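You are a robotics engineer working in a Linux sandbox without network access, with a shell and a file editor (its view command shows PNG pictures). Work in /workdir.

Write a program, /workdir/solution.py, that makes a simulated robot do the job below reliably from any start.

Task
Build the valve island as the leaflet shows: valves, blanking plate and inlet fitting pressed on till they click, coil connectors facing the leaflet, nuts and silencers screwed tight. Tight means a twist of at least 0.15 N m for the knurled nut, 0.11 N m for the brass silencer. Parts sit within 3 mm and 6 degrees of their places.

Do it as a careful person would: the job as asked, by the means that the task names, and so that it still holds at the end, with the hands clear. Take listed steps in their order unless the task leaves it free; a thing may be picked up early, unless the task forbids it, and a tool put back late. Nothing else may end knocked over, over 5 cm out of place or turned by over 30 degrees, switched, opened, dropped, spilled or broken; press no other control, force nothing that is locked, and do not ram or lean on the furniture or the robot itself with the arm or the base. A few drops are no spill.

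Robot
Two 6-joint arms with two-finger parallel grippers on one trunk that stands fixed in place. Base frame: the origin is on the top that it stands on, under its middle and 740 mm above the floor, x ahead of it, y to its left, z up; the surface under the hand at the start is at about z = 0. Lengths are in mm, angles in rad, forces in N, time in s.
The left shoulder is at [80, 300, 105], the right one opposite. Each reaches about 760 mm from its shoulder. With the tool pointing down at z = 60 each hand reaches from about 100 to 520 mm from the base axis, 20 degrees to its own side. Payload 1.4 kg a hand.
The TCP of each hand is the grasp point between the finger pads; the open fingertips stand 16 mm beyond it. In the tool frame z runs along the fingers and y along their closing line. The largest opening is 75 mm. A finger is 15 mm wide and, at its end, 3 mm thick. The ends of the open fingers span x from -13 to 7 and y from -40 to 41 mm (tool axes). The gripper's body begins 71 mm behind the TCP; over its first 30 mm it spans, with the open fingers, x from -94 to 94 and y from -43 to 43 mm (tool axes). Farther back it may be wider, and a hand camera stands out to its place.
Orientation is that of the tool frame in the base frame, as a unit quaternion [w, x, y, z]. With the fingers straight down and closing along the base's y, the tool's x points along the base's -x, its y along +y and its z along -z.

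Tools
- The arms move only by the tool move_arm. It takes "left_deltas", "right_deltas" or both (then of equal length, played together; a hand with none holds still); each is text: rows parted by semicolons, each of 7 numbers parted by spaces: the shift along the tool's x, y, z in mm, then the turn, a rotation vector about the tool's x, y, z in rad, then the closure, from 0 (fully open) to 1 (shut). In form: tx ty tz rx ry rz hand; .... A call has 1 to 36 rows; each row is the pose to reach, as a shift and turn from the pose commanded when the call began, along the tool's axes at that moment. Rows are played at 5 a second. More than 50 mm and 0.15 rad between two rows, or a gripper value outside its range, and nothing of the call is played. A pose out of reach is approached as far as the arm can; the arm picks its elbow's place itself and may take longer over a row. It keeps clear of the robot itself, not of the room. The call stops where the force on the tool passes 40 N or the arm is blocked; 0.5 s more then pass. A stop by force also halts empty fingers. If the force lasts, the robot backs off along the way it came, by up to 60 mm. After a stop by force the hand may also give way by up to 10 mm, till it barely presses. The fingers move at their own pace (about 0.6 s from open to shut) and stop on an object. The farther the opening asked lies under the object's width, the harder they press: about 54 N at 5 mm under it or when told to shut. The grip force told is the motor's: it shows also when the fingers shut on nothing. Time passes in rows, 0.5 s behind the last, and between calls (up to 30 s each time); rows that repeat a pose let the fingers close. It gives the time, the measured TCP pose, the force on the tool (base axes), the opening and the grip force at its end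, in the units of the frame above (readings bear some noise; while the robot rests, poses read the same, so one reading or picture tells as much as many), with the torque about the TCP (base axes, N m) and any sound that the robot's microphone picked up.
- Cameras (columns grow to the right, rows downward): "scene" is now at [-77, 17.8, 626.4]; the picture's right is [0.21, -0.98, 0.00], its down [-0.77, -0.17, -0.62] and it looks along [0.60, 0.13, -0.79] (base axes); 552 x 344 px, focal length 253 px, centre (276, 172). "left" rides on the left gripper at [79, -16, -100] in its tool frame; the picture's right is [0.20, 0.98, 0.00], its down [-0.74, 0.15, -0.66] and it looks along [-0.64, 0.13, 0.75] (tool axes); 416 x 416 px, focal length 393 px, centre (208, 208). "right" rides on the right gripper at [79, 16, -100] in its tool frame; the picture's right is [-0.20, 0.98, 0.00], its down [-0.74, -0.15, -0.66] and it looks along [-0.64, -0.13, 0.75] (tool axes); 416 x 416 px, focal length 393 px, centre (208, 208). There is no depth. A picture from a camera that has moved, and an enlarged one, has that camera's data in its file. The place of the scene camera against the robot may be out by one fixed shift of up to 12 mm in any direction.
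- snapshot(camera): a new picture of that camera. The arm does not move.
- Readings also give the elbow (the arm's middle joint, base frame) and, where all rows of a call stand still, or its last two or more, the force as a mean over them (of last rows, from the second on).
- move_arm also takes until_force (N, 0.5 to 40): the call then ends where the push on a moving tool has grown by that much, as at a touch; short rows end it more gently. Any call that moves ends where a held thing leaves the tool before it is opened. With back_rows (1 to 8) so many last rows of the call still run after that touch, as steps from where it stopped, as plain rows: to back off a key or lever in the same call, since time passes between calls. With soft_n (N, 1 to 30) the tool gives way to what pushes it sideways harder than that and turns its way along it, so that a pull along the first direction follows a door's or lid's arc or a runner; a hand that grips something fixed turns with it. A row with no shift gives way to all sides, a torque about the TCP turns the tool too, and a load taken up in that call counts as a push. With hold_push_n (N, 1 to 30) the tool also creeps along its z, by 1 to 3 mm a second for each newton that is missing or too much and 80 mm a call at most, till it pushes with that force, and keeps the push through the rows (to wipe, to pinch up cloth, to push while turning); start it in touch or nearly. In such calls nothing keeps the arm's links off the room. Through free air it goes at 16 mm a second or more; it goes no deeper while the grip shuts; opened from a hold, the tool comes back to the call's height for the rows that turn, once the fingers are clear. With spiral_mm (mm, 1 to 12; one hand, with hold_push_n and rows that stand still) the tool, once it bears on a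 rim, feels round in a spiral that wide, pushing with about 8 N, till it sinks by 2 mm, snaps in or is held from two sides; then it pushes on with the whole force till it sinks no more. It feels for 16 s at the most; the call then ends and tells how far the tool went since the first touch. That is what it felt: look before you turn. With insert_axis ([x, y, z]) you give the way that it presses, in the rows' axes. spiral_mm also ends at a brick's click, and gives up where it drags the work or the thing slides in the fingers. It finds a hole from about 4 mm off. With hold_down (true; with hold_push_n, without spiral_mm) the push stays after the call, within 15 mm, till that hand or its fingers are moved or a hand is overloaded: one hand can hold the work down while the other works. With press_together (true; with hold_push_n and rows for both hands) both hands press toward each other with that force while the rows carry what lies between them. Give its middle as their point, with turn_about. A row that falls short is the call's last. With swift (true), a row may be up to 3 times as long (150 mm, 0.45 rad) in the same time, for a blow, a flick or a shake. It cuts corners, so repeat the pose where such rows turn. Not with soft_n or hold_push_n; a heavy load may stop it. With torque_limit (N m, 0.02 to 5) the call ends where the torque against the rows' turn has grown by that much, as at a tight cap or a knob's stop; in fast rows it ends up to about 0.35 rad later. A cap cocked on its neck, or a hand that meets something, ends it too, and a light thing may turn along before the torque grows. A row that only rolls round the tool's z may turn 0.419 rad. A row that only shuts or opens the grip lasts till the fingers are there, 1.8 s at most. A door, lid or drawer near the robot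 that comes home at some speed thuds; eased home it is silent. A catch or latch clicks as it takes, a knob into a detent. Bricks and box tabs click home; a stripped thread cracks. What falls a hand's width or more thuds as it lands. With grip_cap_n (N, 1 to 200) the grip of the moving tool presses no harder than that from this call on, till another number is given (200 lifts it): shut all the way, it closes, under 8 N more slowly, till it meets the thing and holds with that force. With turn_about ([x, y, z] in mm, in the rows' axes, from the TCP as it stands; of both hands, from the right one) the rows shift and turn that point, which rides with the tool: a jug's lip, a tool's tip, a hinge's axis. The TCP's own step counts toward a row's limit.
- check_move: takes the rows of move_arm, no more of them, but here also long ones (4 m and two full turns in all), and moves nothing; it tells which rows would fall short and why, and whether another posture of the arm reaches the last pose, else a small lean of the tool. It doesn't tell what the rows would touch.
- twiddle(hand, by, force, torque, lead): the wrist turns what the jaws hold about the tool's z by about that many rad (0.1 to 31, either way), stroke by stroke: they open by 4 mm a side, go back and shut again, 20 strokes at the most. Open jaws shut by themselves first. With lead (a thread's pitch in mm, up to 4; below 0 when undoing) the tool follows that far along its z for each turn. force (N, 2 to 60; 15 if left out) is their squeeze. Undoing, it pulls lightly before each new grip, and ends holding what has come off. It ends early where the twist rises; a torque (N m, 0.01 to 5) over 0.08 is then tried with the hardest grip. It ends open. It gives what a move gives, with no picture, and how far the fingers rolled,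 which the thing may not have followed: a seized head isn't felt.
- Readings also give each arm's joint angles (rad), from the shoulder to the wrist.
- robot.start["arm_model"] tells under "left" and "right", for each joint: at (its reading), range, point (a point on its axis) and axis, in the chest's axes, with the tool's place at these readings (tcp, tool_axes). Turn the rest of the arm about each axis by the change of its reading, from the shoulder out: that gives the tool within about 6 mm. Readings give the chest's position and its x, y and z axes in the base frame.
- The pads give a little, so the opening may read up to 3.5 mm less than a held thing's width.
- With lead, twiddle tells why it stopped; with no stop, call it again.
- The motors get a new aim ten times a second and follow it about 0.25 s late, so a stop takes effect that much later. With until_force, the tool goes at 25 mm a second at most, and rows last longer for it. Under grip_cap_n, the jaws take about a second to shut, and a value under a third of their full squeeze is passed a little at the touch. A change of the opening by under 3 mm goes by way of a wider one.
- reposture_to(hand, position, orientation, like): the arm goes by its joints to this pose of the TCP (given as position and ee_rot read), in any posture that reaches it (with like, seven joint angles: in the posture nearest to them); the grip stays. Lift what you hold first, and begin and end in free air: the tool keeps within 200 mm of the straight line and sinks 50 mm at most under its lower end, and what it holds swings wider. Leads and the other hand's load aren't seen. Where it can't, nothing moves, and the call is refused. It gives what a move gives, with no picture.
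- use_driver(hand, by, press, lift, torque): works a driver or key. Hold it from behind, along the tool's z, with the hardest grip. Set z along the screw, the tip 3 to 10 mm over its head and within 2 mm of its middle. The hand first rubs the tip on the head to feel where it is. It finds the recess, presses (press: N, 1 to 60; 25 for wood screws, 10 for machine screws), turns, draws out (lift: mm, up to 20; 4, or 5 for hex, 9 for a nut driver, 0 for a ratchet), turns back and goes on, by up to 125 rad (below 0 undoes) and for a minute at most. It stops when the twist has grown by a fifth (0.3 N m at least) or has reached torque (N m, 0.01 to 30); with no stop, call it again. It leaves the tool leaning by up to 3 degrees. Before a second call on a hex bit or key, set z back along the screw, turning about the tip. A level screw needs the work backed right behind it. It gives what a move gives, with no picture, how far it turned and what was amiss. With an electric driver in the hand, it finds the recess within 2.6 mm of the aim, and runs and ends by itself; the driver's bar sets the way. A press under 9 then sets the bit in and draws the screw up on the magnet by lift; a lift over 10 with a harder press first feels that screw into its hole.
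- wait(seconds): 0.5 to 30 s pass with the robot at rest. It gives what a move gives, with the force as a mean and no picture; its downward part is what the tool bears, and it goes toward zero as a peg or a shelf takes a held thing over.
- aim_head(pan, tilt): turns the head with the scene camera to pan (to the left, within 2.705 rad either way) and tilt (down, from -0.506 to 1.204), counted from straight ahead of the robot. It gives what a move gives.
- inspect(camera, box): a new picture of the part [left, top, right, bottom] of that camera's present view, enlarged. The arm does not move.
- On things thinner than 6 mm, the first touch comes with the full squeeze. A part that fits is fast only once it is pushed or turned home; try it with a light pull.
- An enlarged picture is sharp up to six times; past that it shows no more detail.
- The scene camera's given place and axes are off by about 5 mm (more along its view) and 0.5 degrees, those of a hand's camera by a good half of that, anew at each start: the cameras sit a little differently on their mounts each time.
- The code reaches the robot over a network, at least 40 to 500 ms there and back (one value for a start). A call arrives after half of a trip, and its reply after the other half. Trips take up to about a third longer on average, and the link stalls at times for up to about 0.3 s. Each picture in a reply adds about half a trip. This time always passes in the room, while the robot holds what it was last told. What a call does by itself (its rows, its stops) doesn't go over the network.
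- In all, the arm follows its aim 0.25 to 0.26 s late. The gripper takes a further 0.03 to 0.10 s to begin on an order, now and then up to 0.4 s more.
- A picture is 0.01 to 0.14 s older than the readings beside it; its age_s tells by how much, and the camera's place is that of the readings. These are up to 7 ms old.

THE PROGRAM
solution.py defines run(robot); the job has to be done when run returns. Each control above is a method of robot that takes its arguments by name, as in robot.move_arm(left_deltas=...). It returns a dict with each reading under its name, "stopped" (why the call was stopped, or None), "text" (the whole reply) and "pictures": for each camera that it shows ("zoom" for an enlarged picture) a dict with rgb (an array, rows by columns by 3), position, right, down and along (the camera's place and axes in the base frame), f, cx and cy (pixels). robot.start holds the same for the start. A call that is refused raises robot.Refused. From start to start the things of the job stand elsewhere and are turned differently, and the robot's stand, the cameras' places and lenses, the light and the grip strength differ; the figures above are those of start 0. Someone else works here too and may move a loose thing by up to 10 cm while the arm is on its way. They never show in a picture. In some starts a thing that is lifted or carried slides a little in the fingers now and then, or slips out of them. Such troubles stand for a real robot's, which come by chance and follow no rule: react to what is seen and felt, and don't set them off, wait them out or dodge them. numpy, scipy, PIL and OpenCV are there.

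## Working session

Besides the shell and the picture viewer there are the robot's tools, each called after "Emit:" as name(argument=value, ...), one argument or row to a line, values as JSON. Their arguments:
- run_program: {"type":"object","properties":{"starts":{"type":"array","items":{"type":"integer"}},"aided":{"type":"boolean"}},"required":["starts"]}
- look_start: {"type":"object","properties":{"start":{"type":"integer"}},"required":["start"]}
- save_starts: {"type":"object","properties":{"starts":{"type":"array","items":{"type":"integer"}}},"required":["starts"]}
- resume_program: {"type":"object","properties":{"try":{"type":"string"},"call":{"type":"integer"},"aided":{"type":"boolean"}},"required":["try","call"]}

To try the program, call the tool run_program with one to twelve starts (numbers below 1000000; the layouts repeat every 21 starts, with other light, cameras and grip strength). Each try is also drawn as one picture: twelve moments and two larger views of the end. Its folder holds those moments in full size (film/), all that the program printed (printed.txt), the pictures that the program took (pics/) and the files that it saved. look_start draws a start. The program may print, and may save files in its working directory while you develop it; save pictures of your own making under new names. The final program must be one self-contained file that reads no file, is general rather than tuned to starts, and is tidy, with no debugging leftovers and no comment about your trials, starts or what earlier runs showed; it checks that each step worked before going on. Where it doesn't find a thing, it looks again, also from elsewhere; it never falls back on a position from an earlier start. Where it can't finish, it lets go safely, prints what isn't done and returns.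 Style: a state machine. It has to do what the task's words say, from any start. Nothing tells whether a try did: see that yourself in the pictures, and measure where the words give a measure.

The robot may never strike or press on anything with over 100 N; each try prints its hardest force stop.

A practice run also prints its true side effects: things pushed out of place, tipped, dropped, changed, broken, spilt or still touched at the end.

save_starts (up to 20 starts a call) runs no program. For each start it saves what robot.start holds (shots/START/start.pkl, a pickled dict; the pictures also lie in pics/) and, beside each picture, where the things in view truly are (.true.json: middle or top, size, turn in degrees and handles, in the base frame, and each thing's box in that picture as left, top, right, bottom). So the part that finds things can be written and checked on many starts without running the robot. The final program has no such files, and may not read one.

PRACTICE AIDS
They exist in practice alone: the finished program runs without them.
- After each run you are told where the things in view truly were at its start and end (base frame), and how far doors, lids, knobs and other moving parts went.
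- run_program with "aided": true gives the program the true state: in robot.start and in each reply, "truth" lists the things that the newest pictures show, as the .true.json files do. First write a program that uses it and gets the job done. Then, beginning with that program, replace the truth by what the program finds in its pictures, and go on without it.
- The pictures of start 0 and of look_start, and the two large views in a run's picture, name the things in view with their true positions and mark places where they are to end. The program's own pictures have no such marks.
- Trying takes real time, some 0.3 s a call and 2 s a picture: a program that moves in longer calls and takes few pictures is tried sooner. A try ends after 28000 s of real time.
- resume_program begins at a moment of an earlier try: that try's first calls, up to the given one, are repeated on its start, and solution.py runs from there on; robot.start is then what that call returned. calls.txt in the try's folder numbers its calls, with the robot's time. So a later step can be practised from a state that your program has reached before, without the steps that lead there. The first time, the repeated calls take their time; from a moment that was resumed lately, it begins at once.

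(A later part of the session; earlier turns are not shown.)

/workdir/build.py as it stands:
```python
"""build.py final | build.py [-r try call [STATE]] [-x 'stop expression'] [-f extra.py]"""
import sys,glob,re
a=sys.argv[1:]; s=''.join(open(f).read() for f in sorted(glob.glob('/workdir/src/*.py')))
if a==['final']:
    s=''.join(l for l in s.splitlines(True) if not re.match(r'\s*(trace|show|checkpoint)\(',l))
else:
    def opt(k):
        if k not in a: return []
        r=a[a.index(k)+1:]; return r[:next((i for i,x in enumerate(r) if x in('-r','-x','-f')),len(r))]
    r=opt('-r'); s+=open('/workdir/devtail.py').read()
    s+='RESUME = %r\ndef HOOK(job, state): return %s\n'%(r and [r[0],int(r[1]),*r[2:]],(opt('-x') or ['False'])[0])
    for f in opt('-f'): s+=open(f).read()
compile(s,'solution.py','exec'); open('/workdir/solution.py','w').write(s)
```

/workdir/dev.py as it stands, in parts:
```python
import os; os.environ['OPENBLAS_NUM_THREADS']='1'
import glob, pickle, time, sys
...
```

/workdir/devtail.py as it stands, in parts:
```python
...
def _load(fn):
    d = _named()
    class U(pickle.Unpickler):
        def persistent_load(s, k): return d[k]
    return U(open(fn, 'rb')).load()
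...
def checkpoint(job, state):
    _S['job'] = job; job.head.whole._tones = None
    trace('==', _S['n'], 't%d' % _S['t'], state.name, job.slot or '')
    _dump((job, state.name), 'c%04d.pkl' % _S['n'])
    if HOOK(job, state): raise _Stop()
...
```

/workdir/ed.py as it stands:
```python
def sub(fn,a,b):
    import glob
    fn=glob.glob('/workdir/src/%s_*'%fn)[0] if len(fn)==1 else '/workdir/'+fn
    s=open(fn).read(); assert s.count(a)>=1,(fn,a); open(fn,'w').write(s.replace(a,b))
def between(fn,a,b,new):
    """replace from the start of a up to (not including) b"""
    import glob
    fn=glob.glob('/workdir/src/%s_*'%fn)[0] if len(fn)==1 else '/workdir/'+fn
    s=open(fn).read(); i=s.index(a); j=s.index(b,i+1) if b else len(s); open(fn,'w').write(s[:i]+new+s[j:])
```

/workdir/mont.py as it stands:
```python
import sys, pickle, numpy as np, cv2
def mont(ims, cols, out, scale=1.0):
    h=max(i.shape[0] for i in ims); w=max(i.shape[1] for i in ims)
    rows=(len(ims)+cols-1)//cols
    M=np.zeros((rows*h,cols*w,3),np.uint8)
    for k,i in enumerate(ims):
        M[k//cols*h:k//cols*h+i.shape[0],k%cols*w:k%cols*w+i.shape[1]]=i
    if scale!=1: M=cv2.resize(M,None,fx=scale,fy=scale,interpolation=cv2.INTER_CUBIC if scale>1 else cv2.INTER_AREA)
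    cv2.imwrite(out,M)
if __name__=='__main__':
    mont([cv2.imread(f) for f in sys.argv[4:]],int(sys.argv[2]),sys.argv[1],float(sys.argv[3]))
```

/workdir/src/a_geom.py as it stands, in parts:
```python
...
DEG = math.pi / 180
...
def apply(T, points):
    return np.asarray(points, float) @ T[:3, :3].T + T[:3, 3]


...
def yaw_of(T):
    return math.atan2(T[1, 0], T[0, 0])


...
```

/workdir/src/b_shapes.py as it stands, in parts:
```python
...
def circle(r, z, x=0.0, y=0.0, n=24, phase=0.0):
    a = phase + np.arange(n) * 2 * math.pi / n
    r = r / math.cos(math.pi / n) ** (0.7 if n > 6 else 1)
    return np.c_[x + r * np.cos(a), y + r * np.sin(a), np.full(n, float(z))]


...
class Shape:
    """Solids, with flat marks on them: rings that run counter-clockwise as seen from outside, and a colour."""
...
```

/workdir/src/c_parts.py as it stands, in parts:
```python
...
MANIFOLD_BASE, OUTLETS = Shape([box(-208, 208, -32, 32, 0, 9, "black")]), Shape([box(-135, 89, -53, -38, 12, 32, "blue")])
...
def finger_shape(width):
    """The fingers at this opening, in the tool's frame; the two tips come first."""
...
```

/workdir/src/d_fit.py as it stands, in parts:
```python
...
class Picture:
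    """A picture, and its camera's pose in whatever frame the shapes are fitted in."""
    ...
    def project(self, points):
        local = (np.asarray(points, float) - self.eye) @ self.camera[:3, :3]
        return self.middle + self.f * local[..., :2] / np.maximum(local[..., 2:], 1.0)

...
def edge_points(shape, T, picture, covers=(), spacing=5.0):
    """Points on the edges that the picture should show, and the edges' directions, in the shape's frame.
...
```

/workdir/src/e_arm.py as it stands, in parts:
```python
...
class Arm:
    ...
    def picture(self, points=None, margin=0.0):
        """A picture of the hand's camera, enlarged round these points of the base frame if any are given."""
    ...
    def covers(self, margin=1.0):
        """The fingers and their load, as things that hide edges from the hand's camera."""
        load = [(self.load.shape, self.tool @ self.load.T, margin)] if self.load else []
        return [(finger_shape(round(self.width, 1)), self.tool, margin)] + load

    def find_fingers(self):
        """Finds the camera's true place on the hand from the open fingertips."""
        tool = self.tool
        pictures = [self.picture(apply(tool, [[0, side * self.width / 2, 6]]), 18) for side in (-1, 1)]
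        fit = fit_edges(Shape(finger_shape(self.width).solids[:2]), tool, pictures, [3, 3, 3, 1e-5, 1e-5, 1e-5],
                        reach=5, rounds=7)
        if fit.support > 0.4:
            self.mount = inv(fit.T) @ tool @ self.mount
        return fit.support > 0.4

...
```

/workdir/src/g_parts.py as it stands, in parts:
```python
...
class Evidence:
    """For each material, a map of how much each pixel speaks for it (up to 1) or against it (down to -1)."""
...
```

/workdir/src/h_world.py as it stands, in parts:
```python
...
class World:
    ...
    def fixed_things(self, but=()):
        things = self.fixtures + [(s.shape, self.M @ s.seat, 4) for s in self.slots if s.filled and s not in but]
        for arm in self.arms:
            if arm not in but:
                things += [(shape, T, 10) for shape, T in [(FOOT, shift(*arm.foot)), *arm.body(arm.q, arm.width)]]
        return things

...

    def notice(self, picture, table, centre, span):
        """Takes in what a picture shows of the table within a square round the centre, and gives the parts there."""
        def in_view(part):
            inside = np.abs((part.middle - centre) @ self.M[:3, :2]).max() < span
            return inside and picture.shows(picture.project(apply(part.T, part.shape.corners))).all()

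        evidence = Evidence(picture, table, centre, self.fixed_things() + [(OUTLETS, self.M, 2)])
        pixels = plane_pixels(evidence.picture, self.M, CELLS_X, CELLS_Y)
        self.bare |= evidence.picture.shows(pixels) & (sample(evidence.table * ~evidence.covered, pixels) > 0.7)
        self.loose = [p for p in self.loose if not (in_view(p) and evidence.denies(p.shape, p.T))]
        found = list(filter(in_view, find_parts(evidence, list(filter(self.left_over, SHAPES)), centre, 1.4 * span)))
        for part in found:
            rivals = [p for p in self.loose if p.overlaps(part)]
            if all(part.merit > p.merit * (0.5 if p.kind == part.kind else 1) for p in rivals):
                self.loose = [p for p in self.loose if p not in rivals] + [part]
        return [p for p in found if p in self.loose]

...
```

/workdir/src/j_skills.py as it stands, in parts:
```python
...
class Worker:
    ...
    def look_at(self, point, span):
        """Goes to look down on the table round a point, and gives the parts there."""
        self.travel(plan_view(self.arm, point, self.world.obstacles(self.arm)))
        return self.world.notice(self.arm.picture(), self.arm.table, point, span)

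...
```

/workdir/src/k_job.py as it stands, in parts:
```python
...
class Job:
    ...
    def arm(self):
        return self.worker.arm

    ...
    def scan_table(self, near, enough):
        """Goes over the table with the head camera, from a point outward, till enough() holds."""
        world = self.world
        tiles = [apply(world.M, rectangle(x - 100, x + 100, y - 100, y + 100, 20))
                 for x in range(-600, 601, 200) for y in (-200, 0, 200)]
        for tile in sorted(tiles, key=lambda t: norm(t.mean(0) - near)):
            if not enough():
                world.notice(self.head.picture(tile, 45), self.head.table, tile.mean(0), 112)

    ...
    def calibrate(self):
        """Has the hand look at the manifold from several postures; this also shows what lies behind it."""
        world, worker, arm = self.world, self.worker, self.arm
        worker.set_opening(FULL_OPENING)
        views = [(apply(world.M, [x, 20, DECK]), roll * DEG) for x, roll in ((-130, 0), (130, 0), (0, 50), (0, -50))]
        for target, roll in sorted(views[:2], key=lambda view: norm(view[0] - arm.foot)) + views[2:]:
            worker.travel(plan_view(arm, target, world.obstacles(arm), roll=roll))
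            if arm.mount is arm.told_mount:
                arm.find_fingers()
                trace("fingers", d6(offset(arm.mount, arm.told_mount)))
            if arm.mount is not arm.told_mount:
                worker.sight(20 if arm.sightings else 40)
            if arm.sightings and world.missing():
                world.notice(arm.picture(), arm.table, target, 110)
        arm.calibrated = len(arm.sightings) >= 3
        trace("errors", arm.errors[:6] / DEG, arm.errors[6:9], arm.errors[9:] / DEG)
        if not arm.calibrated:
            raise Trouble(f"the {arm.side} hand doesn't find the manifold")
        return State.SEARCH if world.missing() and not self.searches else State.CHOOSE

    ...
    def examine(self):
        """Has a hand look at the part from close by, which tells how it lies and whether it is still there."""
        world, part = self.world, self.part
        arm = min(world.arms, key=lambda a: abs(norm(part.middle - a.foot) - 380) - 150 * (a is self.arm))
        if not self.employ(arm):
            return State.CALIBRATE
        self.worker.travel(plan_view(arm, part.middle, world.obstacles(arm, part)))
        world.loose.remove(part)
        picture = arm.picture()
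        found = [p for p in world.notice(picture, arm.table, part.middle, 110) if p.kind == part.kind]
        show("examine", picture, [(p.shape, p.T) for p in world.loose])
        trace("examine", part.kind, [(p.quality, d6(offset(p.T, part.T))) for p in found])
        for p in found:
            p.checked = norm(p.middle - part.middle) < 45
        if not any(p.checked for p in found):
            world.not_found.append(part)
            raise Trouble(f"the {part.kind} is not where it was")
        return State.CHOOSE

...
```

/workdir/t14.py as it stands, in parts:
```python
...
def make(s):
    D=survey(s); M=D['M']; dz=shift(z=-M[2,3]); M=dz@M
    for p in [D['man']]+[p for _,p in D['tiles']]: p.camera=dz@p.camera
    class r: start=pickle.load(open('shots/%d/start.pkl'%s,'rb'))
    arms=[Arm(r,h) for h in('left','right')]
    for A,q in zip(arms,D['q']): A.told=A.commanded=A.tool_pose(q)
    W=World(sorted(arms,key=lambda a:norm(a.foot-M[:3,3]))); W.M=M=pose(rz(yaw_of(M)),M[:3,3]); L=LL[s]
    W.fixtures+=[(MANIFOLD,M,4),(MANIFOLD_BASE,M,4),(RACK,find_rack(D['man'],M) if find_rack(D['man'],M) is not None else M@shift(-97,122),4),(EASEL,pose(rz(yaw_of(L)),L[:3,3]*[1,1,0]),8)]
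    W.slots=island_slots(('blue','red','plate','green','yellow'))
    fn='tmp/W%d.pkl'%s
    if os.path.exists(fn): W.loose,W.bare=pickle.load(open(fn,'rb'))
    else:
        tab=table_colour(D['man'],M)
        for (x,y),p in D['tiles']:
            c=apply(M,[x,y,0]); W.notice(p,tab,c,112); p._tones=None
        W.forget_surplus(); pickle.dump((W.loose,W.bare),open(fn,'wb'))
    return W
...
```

Emit:
run_program(
  starts=[0,9],
  aided=true,
)

```text
start 0: the program ran to its end; ended at 64 s after 51 calls; force stops 0; side effects: none; picture: runs/027_start0/film.png
truly, at the start (base frame, mm): solenoid coil middle [423.0, -174.0, 14.0], turned -135.0 degrees; solenoid coil middle [172.0, -4.0, 14.0], turned 114.0 degrees; solenoid coil middle [249.0, 15.0, 14.0], turned -122.0 degrees; solenoid coil middle [272.0, 268.0, 14.0], turned -67.0 degrees; blue valve middle [457.0, 496.0, 33.0], turned 158.0 degrees; knurled nut middle [232.0, 322.0, 8.0], turned 46.0 degrees; red valve middle [610.0, 320.0, 33.0], turned -50.0 degrees; knurled nut middle [309.0, 208.0, 8.0], turned 35.0 degrees; green valve middle [540.0, 251.0, 33.0], turned -62.0 degrees; knurled nut middle [515.0, 138.0, 8.0], turned -131.0 degrees; yellow valve middle [763.0, 345.0, 33.0], turned -39.0 degrees; knurled nut middle [474.0, -92.0, 8.0], turned 6.0 degrees; brass silencer middle [598.0, 156.0, 22.0], turned -117.0 degrees; brass silencer middle [231.0, 128.0, 22.0], turned 132.0 degrees; blue inlet fitting middle [419.0, 104.0, 20.0], turned 62.0 degrees; blanking plate middle [710.0, 627.0, 8.0], turned -162.0 degrees
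truly, at the end (base frame, mm): solenoid coil middle [423.0, -174.0, 14.0], turned -135.0 degrees; solenoid coil middle [172.0, -4.0, 14.0], turned 114.0 degrees; solenoid coil middle [249.0, 15.0, 14.0], turned -122.0 degrees; knurled nut middle [309.0, 208.0, 8.0], turned 35.0 degrees; knurled nut middle [474.0, -92.0, 8.0], turned 6.0 degrees; brass silencer middle [231.0, 128.0, 22.0], turned 132.0 degrees; blue inlet fitting middle [419.0, 104.0, 20.0], turned 62.0 degrees

start 9: the program ran to its end; ended at 67 s after 64 calls; force stops 0; side effects: none; picture: runs/027_start9/film.png
truly, at the start (base frame, mm): solenoid coil middle [507.0, -288.0, 14.0], turned 174.0 degrees; solenoid coil middle [291.0, -321.0, 14.0], turned 86.0 degrees; solenoid coil middle [393.0, -375.0, 14.0], turned -85.0 degrees; blue valve middle [45.0, -81.0, 33.0], turned -39.0 degrees; red valve middle [320.0, -119.0, 33.0], turned -136.0 degrees; knurled nut middle [674.0, -212.0, 8.0], turned 144.0 degrees; green valve middle [211.0, -291.0, 33.0], turned -153.0 degrees; knurled nut middle [410.0, -170.0, 8.0], turned 129.0 degrees; yellow valve middle [-46.0, 107.0, 33.0], turned 176.0 degrees; knurled nut middle [567.0, -470.0, 8.0], turned -68.0 degrees; brass silencer middle [386.0, -17.0, 22.0], turned -32.0 degrees; brass silencer middle [149.0, -94.0, 22.0], turned -2.0 degrees; blue inlet fitting middle [272.0, 30.0, 20.0], turned -138.0 degrees; blanking plate middle [290.0, 183.0, 8.0], turned 138.0 degrees; leaflet middle [563.0, 23.0, 133.0], turned -48.0 degrees
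truly, at the end (base frame, mm): solenoid coil middle [507.0, -288.0, 14.0], turned 174.0 degrees; solenoid coil middle [465.0, -566.0, 14.0], turned -102.0 degrees; blue valve middle [45.0, -81.0, 33.0], turned -39.0 degrees; knurled nut middle [620.0, -408.0, 8.0], turned 24.0 degrees; red valve middle [320.0, -119.0, 33.0], turned -136.0 degrees; knurled nut middle [674.0, -212.0, 8.0], turned 144.0 degrees; green valve middle [211.0, -291.0, 33.0], turned -153.0 degrees; knurled nut middle [567.0, -470.0, 8.0], turned -68.0 degrees; brass silencer middle [149.0, -94.0, 22.0], turned -2.0 degrees; blue inlet fitting middle [272.0, 30.0, 20.0], turned -138.0 degrees; blanking plate middle [290.0, 183.0, 8.0], turned 138.0 degrees; leaflet middle [563.0, 23.0, 133.0], turned -48.0 degrees
```

```bash
cd /workdir; bash lg start0; bash lg start9
```

```text
== 0 t0 FIND_MANIFOLD 
manifold (0.73 0.93)
rack (0.79 0.57 0.30) [-98.6 124.5 0.1]
== 8 t8 READ_LEAFLET 
leaflet True (blue red plate green yellow)
== 10 t8 SURVEY 
== 35 t31 CALIBRATE 
fingers [-0.8 0.1 -1.1 -0.0 0.0 0.0]
sight 0.94 415 [-0.5 9.6 1.5 1.3 2.1 4.5]
sight 0.97 366 [2.1 -3.2 1.0 -0.5 0.7 0.2]
sight 0.96 579 [0.0 1.1 0.1 -0.3 0.5 0.1]
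sight 0.95 595 [1.6 1.8 -0.1 0.3 0.1 0.0]
errors [0.4 0.4 0.1 -2.1 0.5 -4.3] [-0.9 4.1 1.0] [-0.0 -0.1 -0.1 0.0 0.4]
== 45 t49 CHOOSE 
hemmed in green
== 45 t49 EXAMINE silencer
examine green ()
TROUBLE the green is not where it was
== 47 t56 RECOVER silencer
== 49 t59 CHOOSE silencer
== 49 t59 EXAMINE silencer
examine silencer ()
TROUBLE the silencer is not where it was
== 51 t63 RECOVER silencer
stopped by hook
== 0 t0 FIND_MANIFOLD 
manifold (0.75 0.90)
rack (0.81 0.42 0.40) [-98.2 124.0 0.1]
== 8 t7 READ_LEAFLET 
leaflet True (blue red plate green yellow)
== 12 t9 SURVEY 
== 47 t35 CALIBRATE 
fingers [0.0 0.0 0.0 0.0 0.0 0.0]
fingers [1.5 -2.5 -1.3 0.0 0.0 -0.0]
sight 0.98 339 [-6.8 3.4 1.5 -0.9 2.1 5.6]
sight 0.95 454 [2.5 1.3 -1.2 0.3 -0.6 0.6]
sight 0.95 574 [-1.0 1.7 0.1 -0.3 -0.4 -0.1]
errors [0.9 0.4 -0.3 -2.5 0.5 -4.9] [-5.8 4.2 0.0] [0.0 -0.2 -0.0 0.0 0.3]
== 58 t53 CHOOSE 
hemmed in red
== 58 t53 EXAMINE silencer
examine red ()
TROUBLE the red is not where it was
== 60 t60 RECOVER silencer
== 62 t63 CHOOSE silencer
== 62 t63 EXAMINE silencer
examine silencer ()
TROUBLE the silencer is not where it was
== 64 t67 RECOVER silencer
stopped by hook
```

```bash
cd /workdir; python3 mont.py tmp/a.png 4 1 runs/027_start*/o*examine.jpg; ls runs/027_start9/pics | sed -n '70,100p' | tr '\n' ' '; ls runs/027_start9
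```

```text
047_zoom.png 048_zoom.json 048_zoom.png 049_zoom.json 049_zoom.png 052_zoom.json 052_zoom.png 053_zoom.json 053_zoom.png 055_zoom.json 055_zoom.png 056_zoom.json 056_zoom.png 057_right.json 057_right.png 060_right.json 060_right.png 062_right.json 062_right.png 065_right.json 065_right.png 070_right.json 070_right.png c0000.pkl
c0008.pkl
c0012.pkl
c0047.pkl
c0058.pkl
c0060.pkl
c0062.pkl
c0064.pkl
calls.txt
film
film.png
log.txt
o0054_sight.jpg
o0056_sight.jpg
o0058_sight.jpg
o0060_examine.jpg
o0064_examine.jpg
pics
printed.txt
r0054_sight.pkl
r0056_sight.pkl
r0058_sight.pkl
r0060_examine.pkl
r0064_examine.pkl
solution.py
start.pkl
```

View /workdir/tmp/a.png

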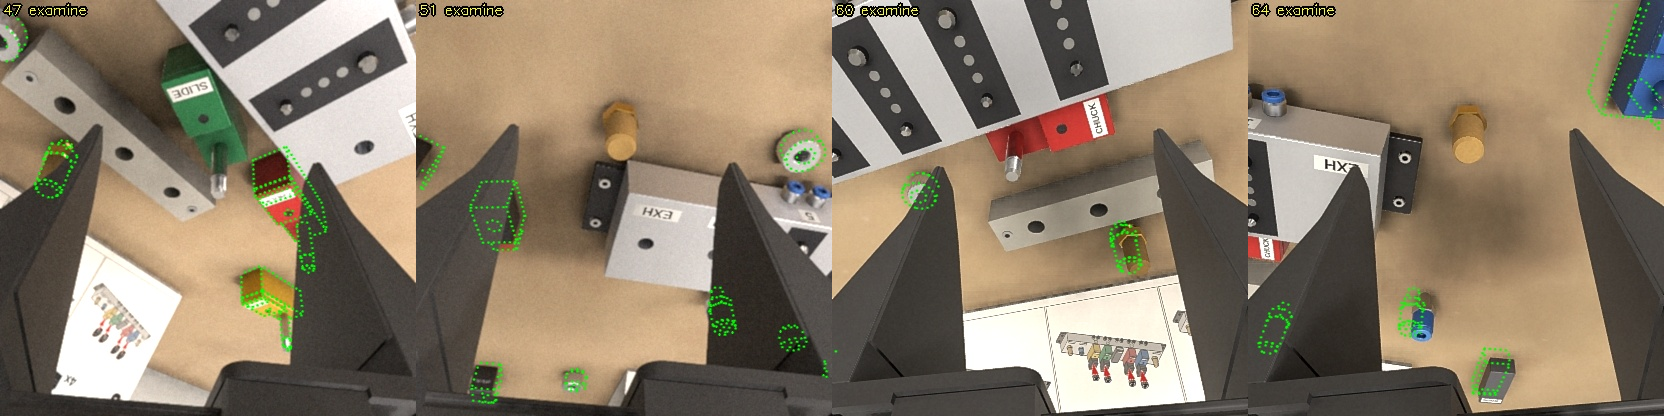

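```bash
cd /workdir; python3 - <<'E'
from ed import *
sub('h','def notice(self, picture, table, centre, span):','def notice(self, viewer, picture, centre, span):')
sub('h','''        evidence = Evidence(picture, table, centre, self.fixed_things() + [(OUTLETS, self.M, 2)])''',
'''        known = self.fixed_things([viewer]) + [(OUTLETS, self.M, 2)] + (viewer.covers(2) if viewer in self.arms else [])
        evidence = Evidence(picture, viewer.table, centre, known)''')
sub('j','self.world.notice(self.arm.picture(), self.arm.table, point, span)','self.world.notice(self.arm, self.arm.picture(), point, span)')
sub('k','world.notice(self.head.picture(tile, 45), self.head.table, tile','world.notice(self.head, self.head.picture(tile, 45), tile')
sub('k','world.notice(arm.picture(), arm.table, target','world.notice(arm, arm.picture(), target')
sub('k','world.notice(picture, arm.table, part','world.notice(arm, picture, part')
sub('t14.py','W.notice(p,tab,c,112)',"W.notice(type('H',(),{'table':tab}),p,c,112)")
sub('e','''        if fit.support > 0.4:
            self.mount''','''        trace("finger fit", fit.support)
        show("finger0", pictures[0], [(Shape(finger_shape(self.width).solids[:2]), fit.T)])
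        show("finger1", pictures[1], [(Shape(finger_shape(self.width).solids[:2]), fit.T)])
        if fit.support > 0.4:
            self.mount''')
E
cat > dv.py <<'E'
"""offline access to the records of dev runs"""
import os; os.environ['OPENBLAS_NUM_THREADS']='1'
import glob
for _f in sorted(glob.glob('/workdir/src/*.py'))+['/workdir/devtail.py']: exec(compile(open(_f).read(),_f,'exec'))
np.set_printoptions(precision=2,suppress=True,linewidth=200)
from mont import mont
def trace(*a): print(*map(_fmt,a))
def show(*a): pass
class _R: Refused=KeyError
_S['robot']=_R
def rd(r): return sorted(glob.glob('/workdir/runs/*'+r))[-1]+'/'
def job(r,n): _R.start=pickle.load(open(rd(r)+'start.pkl','rb')); return _load(rd(r)+'c%04d.pkl'%n)[0]
def recf(fn):
    d=_load(fn); d['pic']=Picture({'rgb':cv2.imdecode(d['png'],1),'f':d['f'],'cx':d['middle'][0]+.5,'cy':d['middle'][1]+.5},d['camera']); return d
def rec(r,n): return recf(glob.glob(rd(r)+'r%04d_*'%n)[0])
def overlay(pic,items,covers=(),k=1,gain=1.2):
    im=cv2.resize((pic.rgb[...,::-1]*gain).clip(0,255).astype('u1'),None,fx=k,fy=k,interpolation=cv2.INTER_CUBIC)
    for it in items:
        pts,_=edge_points(it[0],it[1],pic,covers)
        for u in pic.project(apply(it[1],pts)):
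            u=(u+.5)*k-.5
            cv2.circle(im,(int(u[0]*16),int(u[1]*16)),10,it[2] if len(it)>2 else (0,255,0),-1,cv2.LINE_AA,4)
    return im
def label(im,t):
    cv2.putText(im,str(t),(3,14),0,.45,(0,0,0),3); cv2.putText(im,str(t),(3,14),0,.45,(0,255,255),1); return im
E
cat > t15.py <<'E'
from dv import *
for r,c,n in (('027_start0',45,47),('027_start0',49,51),('027_start9',58,60),('027_start9',62,64)):
    J=job(r,c); d=rec(r,n); K=job(r,n); t=time.time()
    trace(J.part.kind,[(p.kind,p.quality,p.middle,p.T[2,2],yaw_of(p.T)/DEG) for p in K.world.notice(K.arm,d['pic'],J.part.middle,110)],time.time()-t)
E
python3 t15.py; python3 build.py -x 'job.troubles>=2 or _S["t"]>400'
```

```text
green ((green 0.49 [540.4 255.4 33.4] 1.00 -62.86)) 0.72
silencer ((silencer 0.74 [230.2 129.2 21.6] 1.00 0.89)) 0.26
red ((red 0.37 [311.2 -111.4 33.6] 1.00 -136.73)) 0.44
silencer ((silencer 0.75 [138.3 -85.1 21.6] 1.00 -2.23)) 0.57
```

```bash
cd /workdir; python3 build.py -x 'job.troubles>=2 or _S["t"]>400'; tail -3 solution.py; ls runs | tail -3
```

```text
    except Exception: trace(traceback.format_exc()); print(traceback.format_exc()[-300:])
RESUME = []
def HOOK(job, state): return job.troubles>=2 or _S["t"]>400
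026_start19
027_start0
027_start9
```

Emit:
run_program(
  starts=[0,9],
  aided=true,
)

```text
start 0: the program ran to its end; ended at 472 s after 394 calls; force stops 1, the hardest at 40 N; side effects: vi silencer1 is still touched; picture: runs/028_start0/film.png
truly, at the start (base frame, mm): solenoid coil middle [423.0, -174.0, 14.0], turned -135.0 degrees; solenoid coil middle [172.0, -4.0, 14.0], turned 114.0 degrees; solenoid coil middle [249.0, 15.0, 14.0], turned -122.0 degrees; solenoid coil middle [272.0, 268.0, 14.0], turned -67.0 degrees; blue valve middle [457.0, 496.0, 33.0], turned 158.0 degrees; knurled nut middle [232.0, 322.0, 8.0], turned 46.0 degrees; red valve middle [610.0, 320.0, 33.0], turned -50.0 degrees; knurled nut middle [309.0, 208.0, 8.0], turned 35.0 degrees; green valve middle [540.0, 251.0, 33.0], turned -62.0 degrees; knurled nut middle [515.0, 138.0, 8.0], turned -131.0 degrees; yellow valve middle [763.0, 345.0, 33.0], turned -39.0 degrees; knurled nut middle [474.0, -92.0, 8.0], turned 6.0 degrees; brass silencer middle [598.0, 156.0, 22.0], turned -117.0 degrees; brass silencer middle [231.0, 128.0, 22.0], turned 132.0 degrees; blue inlet fitting middle [419.0, 104.0, 20.0], turned 62.0 degrees; blanking plate middle [710.0, 627.0, 8.0], turned -162.0 degrees
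truly, at the end (base frame, mm): solenoid coil middle [423.0, -174.0, 14.0], turned -135.0 degrees; blue valve middle [457.0, 496.0, 33.0], turned 158.0 degrees; red valve middle [610.0, 320.0, 33.0], turned -50.0 degrees; knurled nut middle [474.0, -92.0, 8.0], turned 6.0 degrees; brass silencer middle [532.0, 334.0, 62.0], turned 171.0 degrees; blanking plate middle [710.0, 627.0, 8.0], turned -162.0 degrees; leaflet middle [713.0, 40.0, 133.0], turned -138.0 degrees

start 9: the program ran to its end; ended at 501 s after 266 calls; force stops 0; side effects: vi silencer0 is still touched; picture: runs/028_start9/film.png
truly, at the start (base frame, mm): solenoid coil middle [507.0, -288.0, 14.0], turned 174.0 degrees; solenoid coil middle [291.0, -321.0, 14.0], turned 86.0 degrees; solenoid coil middle [393.0, -375.0, 14.0], turned -85.0 degrees; blue valve middle [45.0, -81.0, 33.0], turned -39.0 degrees; red valve middle [320.0, -119.0, 33.0], turned -136.0 degrees; knurled nut middle [674.0, -212.0, 8.0], turned 144.0 degrees; green valve middle [211.0, -291.0, 33.0], turned -153.0 degrees; knurled nut middle [410.0, -170.0, 8.0], turned 129.0 degrees; yellow valve middle [-46.0, 107.0, 33.0], turned 176.0 degrees; knurled nut middle [567.0, -470.0, 8.0], turned -68.0 degrees; brass silencer middle [386.0, -17.0, 22.0], turned -32.0 degrees; brass silencer middle [149.0, -94.0, 22.0], turned -2.0 degrees; blue inlet fitting middle [272.0, 30.0, 20.0], turned -138.0 degrees; blanking plate middle [290.0, 183.0, 8.0], turned 138.0 degrees; leaflet middle [563.0, 23.0, 133.0], turned -48.0 degrees
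truly, at the end (base frame, mm): solenoid coil middle [507.0, -288.0, 14.0], turned 174.0 degrees; solenoid coil middle [291.0, -321.0, 14.0], turned 86.0 degrees; solenoid coil middle [393.0, -375.0, 14.0], turned -85.0 degrees; knurled nut middle [674.0, -212.0, 8.0], turned 144.0 degrees; green valve middle [211.0, -291.0, 33.0], turned -153.0 degrees; knurled nut middle [410.0, -170.0, 8.0], turned 129.0 degrees; knurled nut middle [567.0, -470.0, 8.0], turned -68.0 degrees; brass silencer middle [463.0, -336.0, 53.0], turned 25.0 degrees; brass silencer middle [230.0, -103.0, 53.0], turned 47.0 degrees; blanking plate middle [290.0, 183.0, 8.0], turned 138.0 degrees; leaflet middle [563.0, 23.0, 133.0], turned -48.0 degrees
```

```bash
cd /workdir; bash lg start0 30 110; bash lg start9 40 110
```

```text
== 35 t32 CALIBRATE 
finger fit 0.71
fingers [-0.9 -0.1 -1.5 -0.0 0.0 0.0]
sight 0.96 414 [-0.7 9.9 1.3 1.3 2.1 4.5]
sight 0.97 361 [2.5 -3.1 0.8 -0.6 0.7 0.2]
sight 0.96 579 [0.1 0.9 0.1 -0.2 0.5 0.1]
sight 0.95 593 [1.3 0.7 -0.1 0.2 -0.0 -0.1]
errors [0.4 0.3 0.3 -2.1 0.5 -4.2] [-1.0 3.8 0.5] [-0.0 -0.1 -0.0 0.0 0.3]
== 45 t51 CHOOSE 
hemmed in green
== 45 t51 EXAMINE silencer
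examine green ((0.49 [0.5 0.3 0.2 0.1 0.0 0.2]))
== 47 t57 CHOOSE silencer
hemmed in green
== 47 t57 FETCH green valve
fetch left green tilt -10.04 width 26 34 3.07 False
locate 0.71 [-0.2 1.9 0.9 -0.4 -0.1 0.3]
locate 0.82 [0.0 -0.6 0.1 -0.3 -0.1 -0.1]
  !75 stops so far: 1, the hardest at 40 N | stopped in row 2 (left hand): the force on the tool passed its limit at 40 N (the readings are from after the stop); the comm
TROUBLE the left arm was stopped: stopped in row 2 (left hand): the force on the tool passed its limit at 40 N (the readings are from after the stop); the commanded pose 
== 75 t94 RECOVER green valve
  !76 stops so far: 1, the hardest at 40 N
  !77 stops so far: 1, the hardest at 40 N
== 77 t98 CHOOSE green valve
hemmed in green
== 77 t98 EXAMINE silencer
  !78 stops so far: 1, the hardest at 40 N
examine green ((0.48 [1.1 -2.1 -1.1 0.7 0.1 -1.5]))
== 79 t101 CHOOSE silencer
hemmed in green
== 79 t101 FETCH green valve
fetch left green tilt -10.05 width 26 34 4.00 False
  !80 stops so far: 1, the hardest at 40 N
  !81 stops so far: 1, the hardest at 40 N
locate 0.86 [-2.6 2.7 0.2 -0.4 -0.2 0.5]
  !83 stops so far: 1, the hardest at 40 N
  !84 stops so far: 1, the hardest at 40 N
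  !85 stops so far: 1, the hardest at 40 N
  !86 stops so far: 1, the hardest at 40 N
  !87 stops so far: 1, the hardest at 40 N
  !88 left hand out of reach, approached as far as the arm can: row 1 (row 1: joint 4 at its end (1 is at the shoulder); short by 9.0 mm and 0.035 rad) | stops so far: 1,
  !89 stops so far: 1, the hardest at 40 N
  !90 stops so far: 1, the hardest at 40 N
  !91 stops so far: 1, the hardest at 40 N
  !92 stops so far: 1, the hardest at 40 N
  !93 stops so far: 1, the hardest at 40 N
  !94 stops so far: 1, the hardest at 40 N
  !95 stops so far: 1, the hardest at 40 N
  !96 stops so far: 1, the hardest at 40 N
  !97 stops so far: 1, the hardest at 40 N
  !98 stops so far: 1, the hardest at 40 N
  !99 stops so far: 1, the hardest at 40 N
  !100 stops so far: 1, the hardest at 40 N
  !101 stops so far: 1, the hardest at 40 N
  !102 stops so far: 1, the hardest at 40 N
  !103 stops so far: 1, the hardest at 40 N
  !104 stops so far: 1, the hardest at 40 N
  !105 stops so far: 1, the hardest at 40 N
locate 0.82 [-0.8 1.3 0.9 -0.3 0.2 2.2]
  !107 stops so far: 1, the hardest at 40 N
  !108 stops so far: 1, the hardest at 40 N
  !109 stops so far: 1, the hardest at 40 N
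  !110 stops so far: 1, the hardest at 40 N
  !111 stops so far: 1, the hardest at 40 N
  !112 stops so far: 1, the hardest at 40 N
  !113 stops so far: 1, the hardest at 40 N
  !114 stops so far: 1, the hardest at 40 N
  !115 stops so far: 1, the hardest at 40 N
  !116 stops so far: 1, the hardest at 40 N
  !117 stops so far: 1, the hardest at 40 N
  !118 stops so far: 1, the hardest at 40 N
  !119 stops so far: 1, the hardest at 40 N
  !120 stops so far: 1, the hardest at 40 N
  !121 stops so far: 1, the hardest at 40 N
  !122 stops so far: 1, the hardest at 40 N
  !123 stops so far: 1, the hardest at 40 N
  !124 stops so far: 1, the hardest at 40 N
  !125 stops so far: 1, the hardest at 40 N
  !126 stops so far: 1, the hardest at 40 N
at grip [0.5 -0.2 -0.8 -0.4 -0.6 0.4]
  !127 stops so far: 1, the hardest at 40 N
  !128 stops so far: 1, the hardest at 40 N
load 0.72 [1.0 0.3 0.5 -0.3 0.2 0.5] 25.60
== 129 t165 SET_DOWN green valve
  !130 stops so far: 1, the hardest at 40 N
  !131 stops so far: 1, the hardest at 40 N
load 0.78 [-0.6 0.1 0.5 -0.1 -0.5 -0.1] 25.40
  !133 stops so far: 1, the hardest at 40 N
  !134 stops so far: 1, the hardest at 40 N
  !135 stops so far: 1, the hardest at 40 N
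  !136 stops so far: 1, the hardest at 40 N
  !137 stops so far: 1, the hardest at 40 N
  !138 stops so far: 1, the hardest at 40 N
  !139 stops so far: 1, the hardest at 40 N
set down [-3.2 -3.0 -0.1 -0.4 1.3 1.8]
  !140 stops so far: 1, the hardest at 40 N
  !141 stops so far: 1, the hardest at 40 N
== 141 t185 EXAMINE green valve
  !142 stops so far: 1, the hardest at 40 N
examine green ((0.65 [-0.2 0.4 -0.8 0.4 -1.4 -0.5]))
== 143 t188 CHOOSE green valve
== 143 t188 EXAMINE silencer
  !144 stops so far: 1, the hardest at 40 N
examine silencer ((0.75 [-1.0 -2.9 0.2 -0.0 0.0 0.5]))
== 145 t193 CHOOSE silencer
== 145 t193 FETCH silencer
fetch left silencer tilt -19.97 width 16 34 7.19 True
  !146 stops so far: 1, the hardest at 40 N
  !147 stops so far: 1, the hardest at 40 N
  !148 stops so far: 1, the hardest at 40 N
== 47 t35 CALIBRATE 
finger fit 0.21
fingers [0.0 0.0 0.0 0.0 0.0 0.0]
finger fit 0.62
fingers [1.4 -2.6 -1.6 0.0 0.0 -0.0]
sight 0.98 337 [-6.9 3.3 1.3 -0.8 2.1 5.6]
sight 0.94 447 [2.4 1.7 -1.4 0.2 -0.6 0.6]
sight 0.96 574 [-0.8 0.9 0.1 -0.3 -0.3 -0.2]
errors [0.9 0.1 -0.2 -2.3 0.5 -4.9] [-5.8 4.3 -0.2] [0.0 -0.2 -0.0 0.0 0.3]
== 58 t53 CHOOSE 
hemmed in red
== 58 t53 EXAMINE silencer
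examine red ((0.36 [-2.2 4.1 0.4 0.0 0.1 -0.5]))
== 60 t60 CHOOSE silencer
hemmed in red
== 60 t60 FETCH red valve
fetch right red tilt 0.05 width 70 75.00 2.50 False
locate 0.93 [-0.7 0.2 0.8 0.7 0.1 0.9]
locate 0.85 [0.5 -0.5 -0.3 0.0 0.2 -0.2]
at grip [0.1 0.4 -0.6 -0.1 -0.3 -0.1]
load 0.71 [0.4 0.0 -0.1 -0.2 0.1 0.0] 69.60
== 77 t86 SET_DOWN red valve
load 0.82 [-0.4 -0.1 0.2 0.3 -0.8 0.1] 69.60
set down [-1.4 -0.1 5.3 -0.2 0.4 -0.1]
== 85 t102 EXAMINE red valve
examine red ((0.38 [1.6 1.0 0.4 0.4 -0.2 0.1]))
== 87 t106 CHOOSE red valve
== 87 t106 EXAMINE silencer
examine silencer ((0.74 [-4.6 3.7 0.1 0.1 0.1 -2.9]))
== 89 t110 CHOOSE silencer
== 89 t110 FETCH silencer
fetch right silencer tilt -0.01 width 16 34 9.00 True
locate 0.91 [-2.4 -0.4 2.4 0.9 0.6 1.4]
locate 0.95 [0.7 -0.1 0.1 0.0 0.1 0.1]
at grip [0.2 0.1 1.0 -0.0 -0.3 -0.2]
load 0.92 [0.2 -0.1 -0.3 -0.3 0.0 -0.2] 15.40
== 102 t126 INSERT silencer
sight 0.98 249 [0.5 -0.2 -0.8 -0.6 -0.6 0.2]
load 0.91 [-0.1 -0.0 0.1 0.0 -0.0 -0.1] 15.40
island 0.97 253 [-0.6 -0.2 -0.4 0.1 0.2 -0.2]
settled True [-0.2 -0.3 -0.2 0.3 -0.3 -0.0]
load 0.91 [0.0 -0.0 -0.0 0.0 0.0 -0.0] 15.40
island 0.97 262 [-1.3 0.2 -0.6 0.2 0.3 -0.1]
settled True [-0.1 -0.2 0.8 0.2 -0.2 -0.0]
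dipped 3.70 [-0.2 0.4 5.3 -1.0 0.5 0.0]
== 121 t145 SEAT silencer
first stroke 180.00 0.01 4.92
== 125 t155 VERIFY silencer
island 0.92 437 [-0.6 1.3 0.5 -0.2 0.5 -0.1]
seated 0.92 [-0.4 -0.2 4.5 0.7 -0.5 -19.5]
== 127 t155 SCREW silencer
strokes 210.00 0.00
stroke 0.01 15.60 [-0.6 -0.8 0.3 -0.2 0.2 0.9]
stroke 0.04 15.60 [-2.0 0.4 -0.9 0.3 0.3 0.7]
stroke 0.02 15.80 [-1.3 0.3 -0.9 0.1 0.3 0.9]
stroke 0.03 15.80 [-1.7 0.5 -0.8 0.3 0.3 0.9]
stroke 0.16 15.60 [-1.1 -0.7 -0.8 -0.1 -0.1 1.5]
stroke 0.12 15.60 [-1.0 -0.4 -0.2 -0.1 -0.3 1.6]
stroke 0.16 15.60 [1.2 -3.2 -0.4 -0.9 -0.8 1.6]
stroke 0.13 15.60 [-0.8 -0.7 0.2 -0.1 -0.0 1.8]
stroke 0.19 15.60 [0.1 -1.5 0.7 -0.5 -0.3 1.7]
stroke 0.15 15.80 [-2.3 1.6 -0.4 -0.0 0.2 2.0]
== 184 t338 VERIFY silencer
island 0.81 436 [-0.6 0.9 0.1 0.2 -0.0 -0.0]
seated 0.89 [-0.4 0.1 0.7 0.3 -0.1 32.2]
== 186 t338 CHOOSE silencer
== 186 t338 EXAMINE silencer
examine silencer ((0.65 [-2.3 6.2 0.1 0.0 0.0 0.4]))
== 188 t343 CHOOSE silencer
== 188 t343 FETCH silencer
fetch right silencer tilt 0.00 width 16 34 9.00 True
locate 0.91 [-1.0 -0.2 1.7 0.7 0.0 -33.5]
locate 0.94 [0.3 -0.4 0.6 0.2 0.1 -0.6]
at grip [-0.5 -0.3 -0.1 -0.4 0.2 0.3]
load 0.92 [-0.8 -0.1 0.5 -0.4 0.0 0.3] 15.60
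== 202 t358 INSERT silencer
sight 0.99 211 [-0.8 -0.4 0.4 0.4 0.4 -0.0]
load 0.92 [0.1 0.0 -0.0 -0.0 0.0 -0.1] 15.60
island 0.99 211 [0.5 -0.4 -0.9 -0.1 -0.1 0.1]
settled True [0.2 0.1 -0.8 0.3 -0.0 0.0]
load 0.91 [0.0 -0.1 -0.0 0.1 -0.0 0.0] 15.60
island 1.00 208 [0.6 -0.8 -0.5 -0.2 -0.0 -0.0]
settled True [-0.2 0.2 -0.2 0.1 -0.0 0.0]
dipped 3.93 [0.2 -0.3 5.1 -0.1 0.7 -0.0]
== 222 t379 SEAT silencer
first stroke 172.50 0.05 4.35
== 226 t389 VERIFY silencer
island 0.94 237 [2.2 0.0 0.1 0.1 -0.1 -0.2]
seated 0.86 [0.0 -0.0 4.4 -0.2 -0.3 -33.1]
== 228 t389 SCREW silencer
strokes 210.00 0.00
stroke 0.02 15.60 [-0.6 0.8 -1.1 0.2 0.3 0.9]
stroke 0.02 15.60 [-0.7 0.5 0.8 0.3 -0.0 1.0]
stroke 0.02 15.80 [-0.6 0.1 -0.4 0.3 0.2 1.0]
stroke 0.01 15.60 [-0.6 0.8 0.1 0.3 0.0 0.9]
stroke 0.19 15.60 [0.8 3.7 -0.6 0.3 -0.3 2.0]
  !266 stopped in row 20 (right hand): the held thing left the tool; the commanded pose is now the measured one
TROUBLE the right arm was stopped: stopped in row 20 (right hand): the held thing left the tool; the commanded pose is now the measured one
== 266 t500 RECOVER silencer
stopped by hook
```

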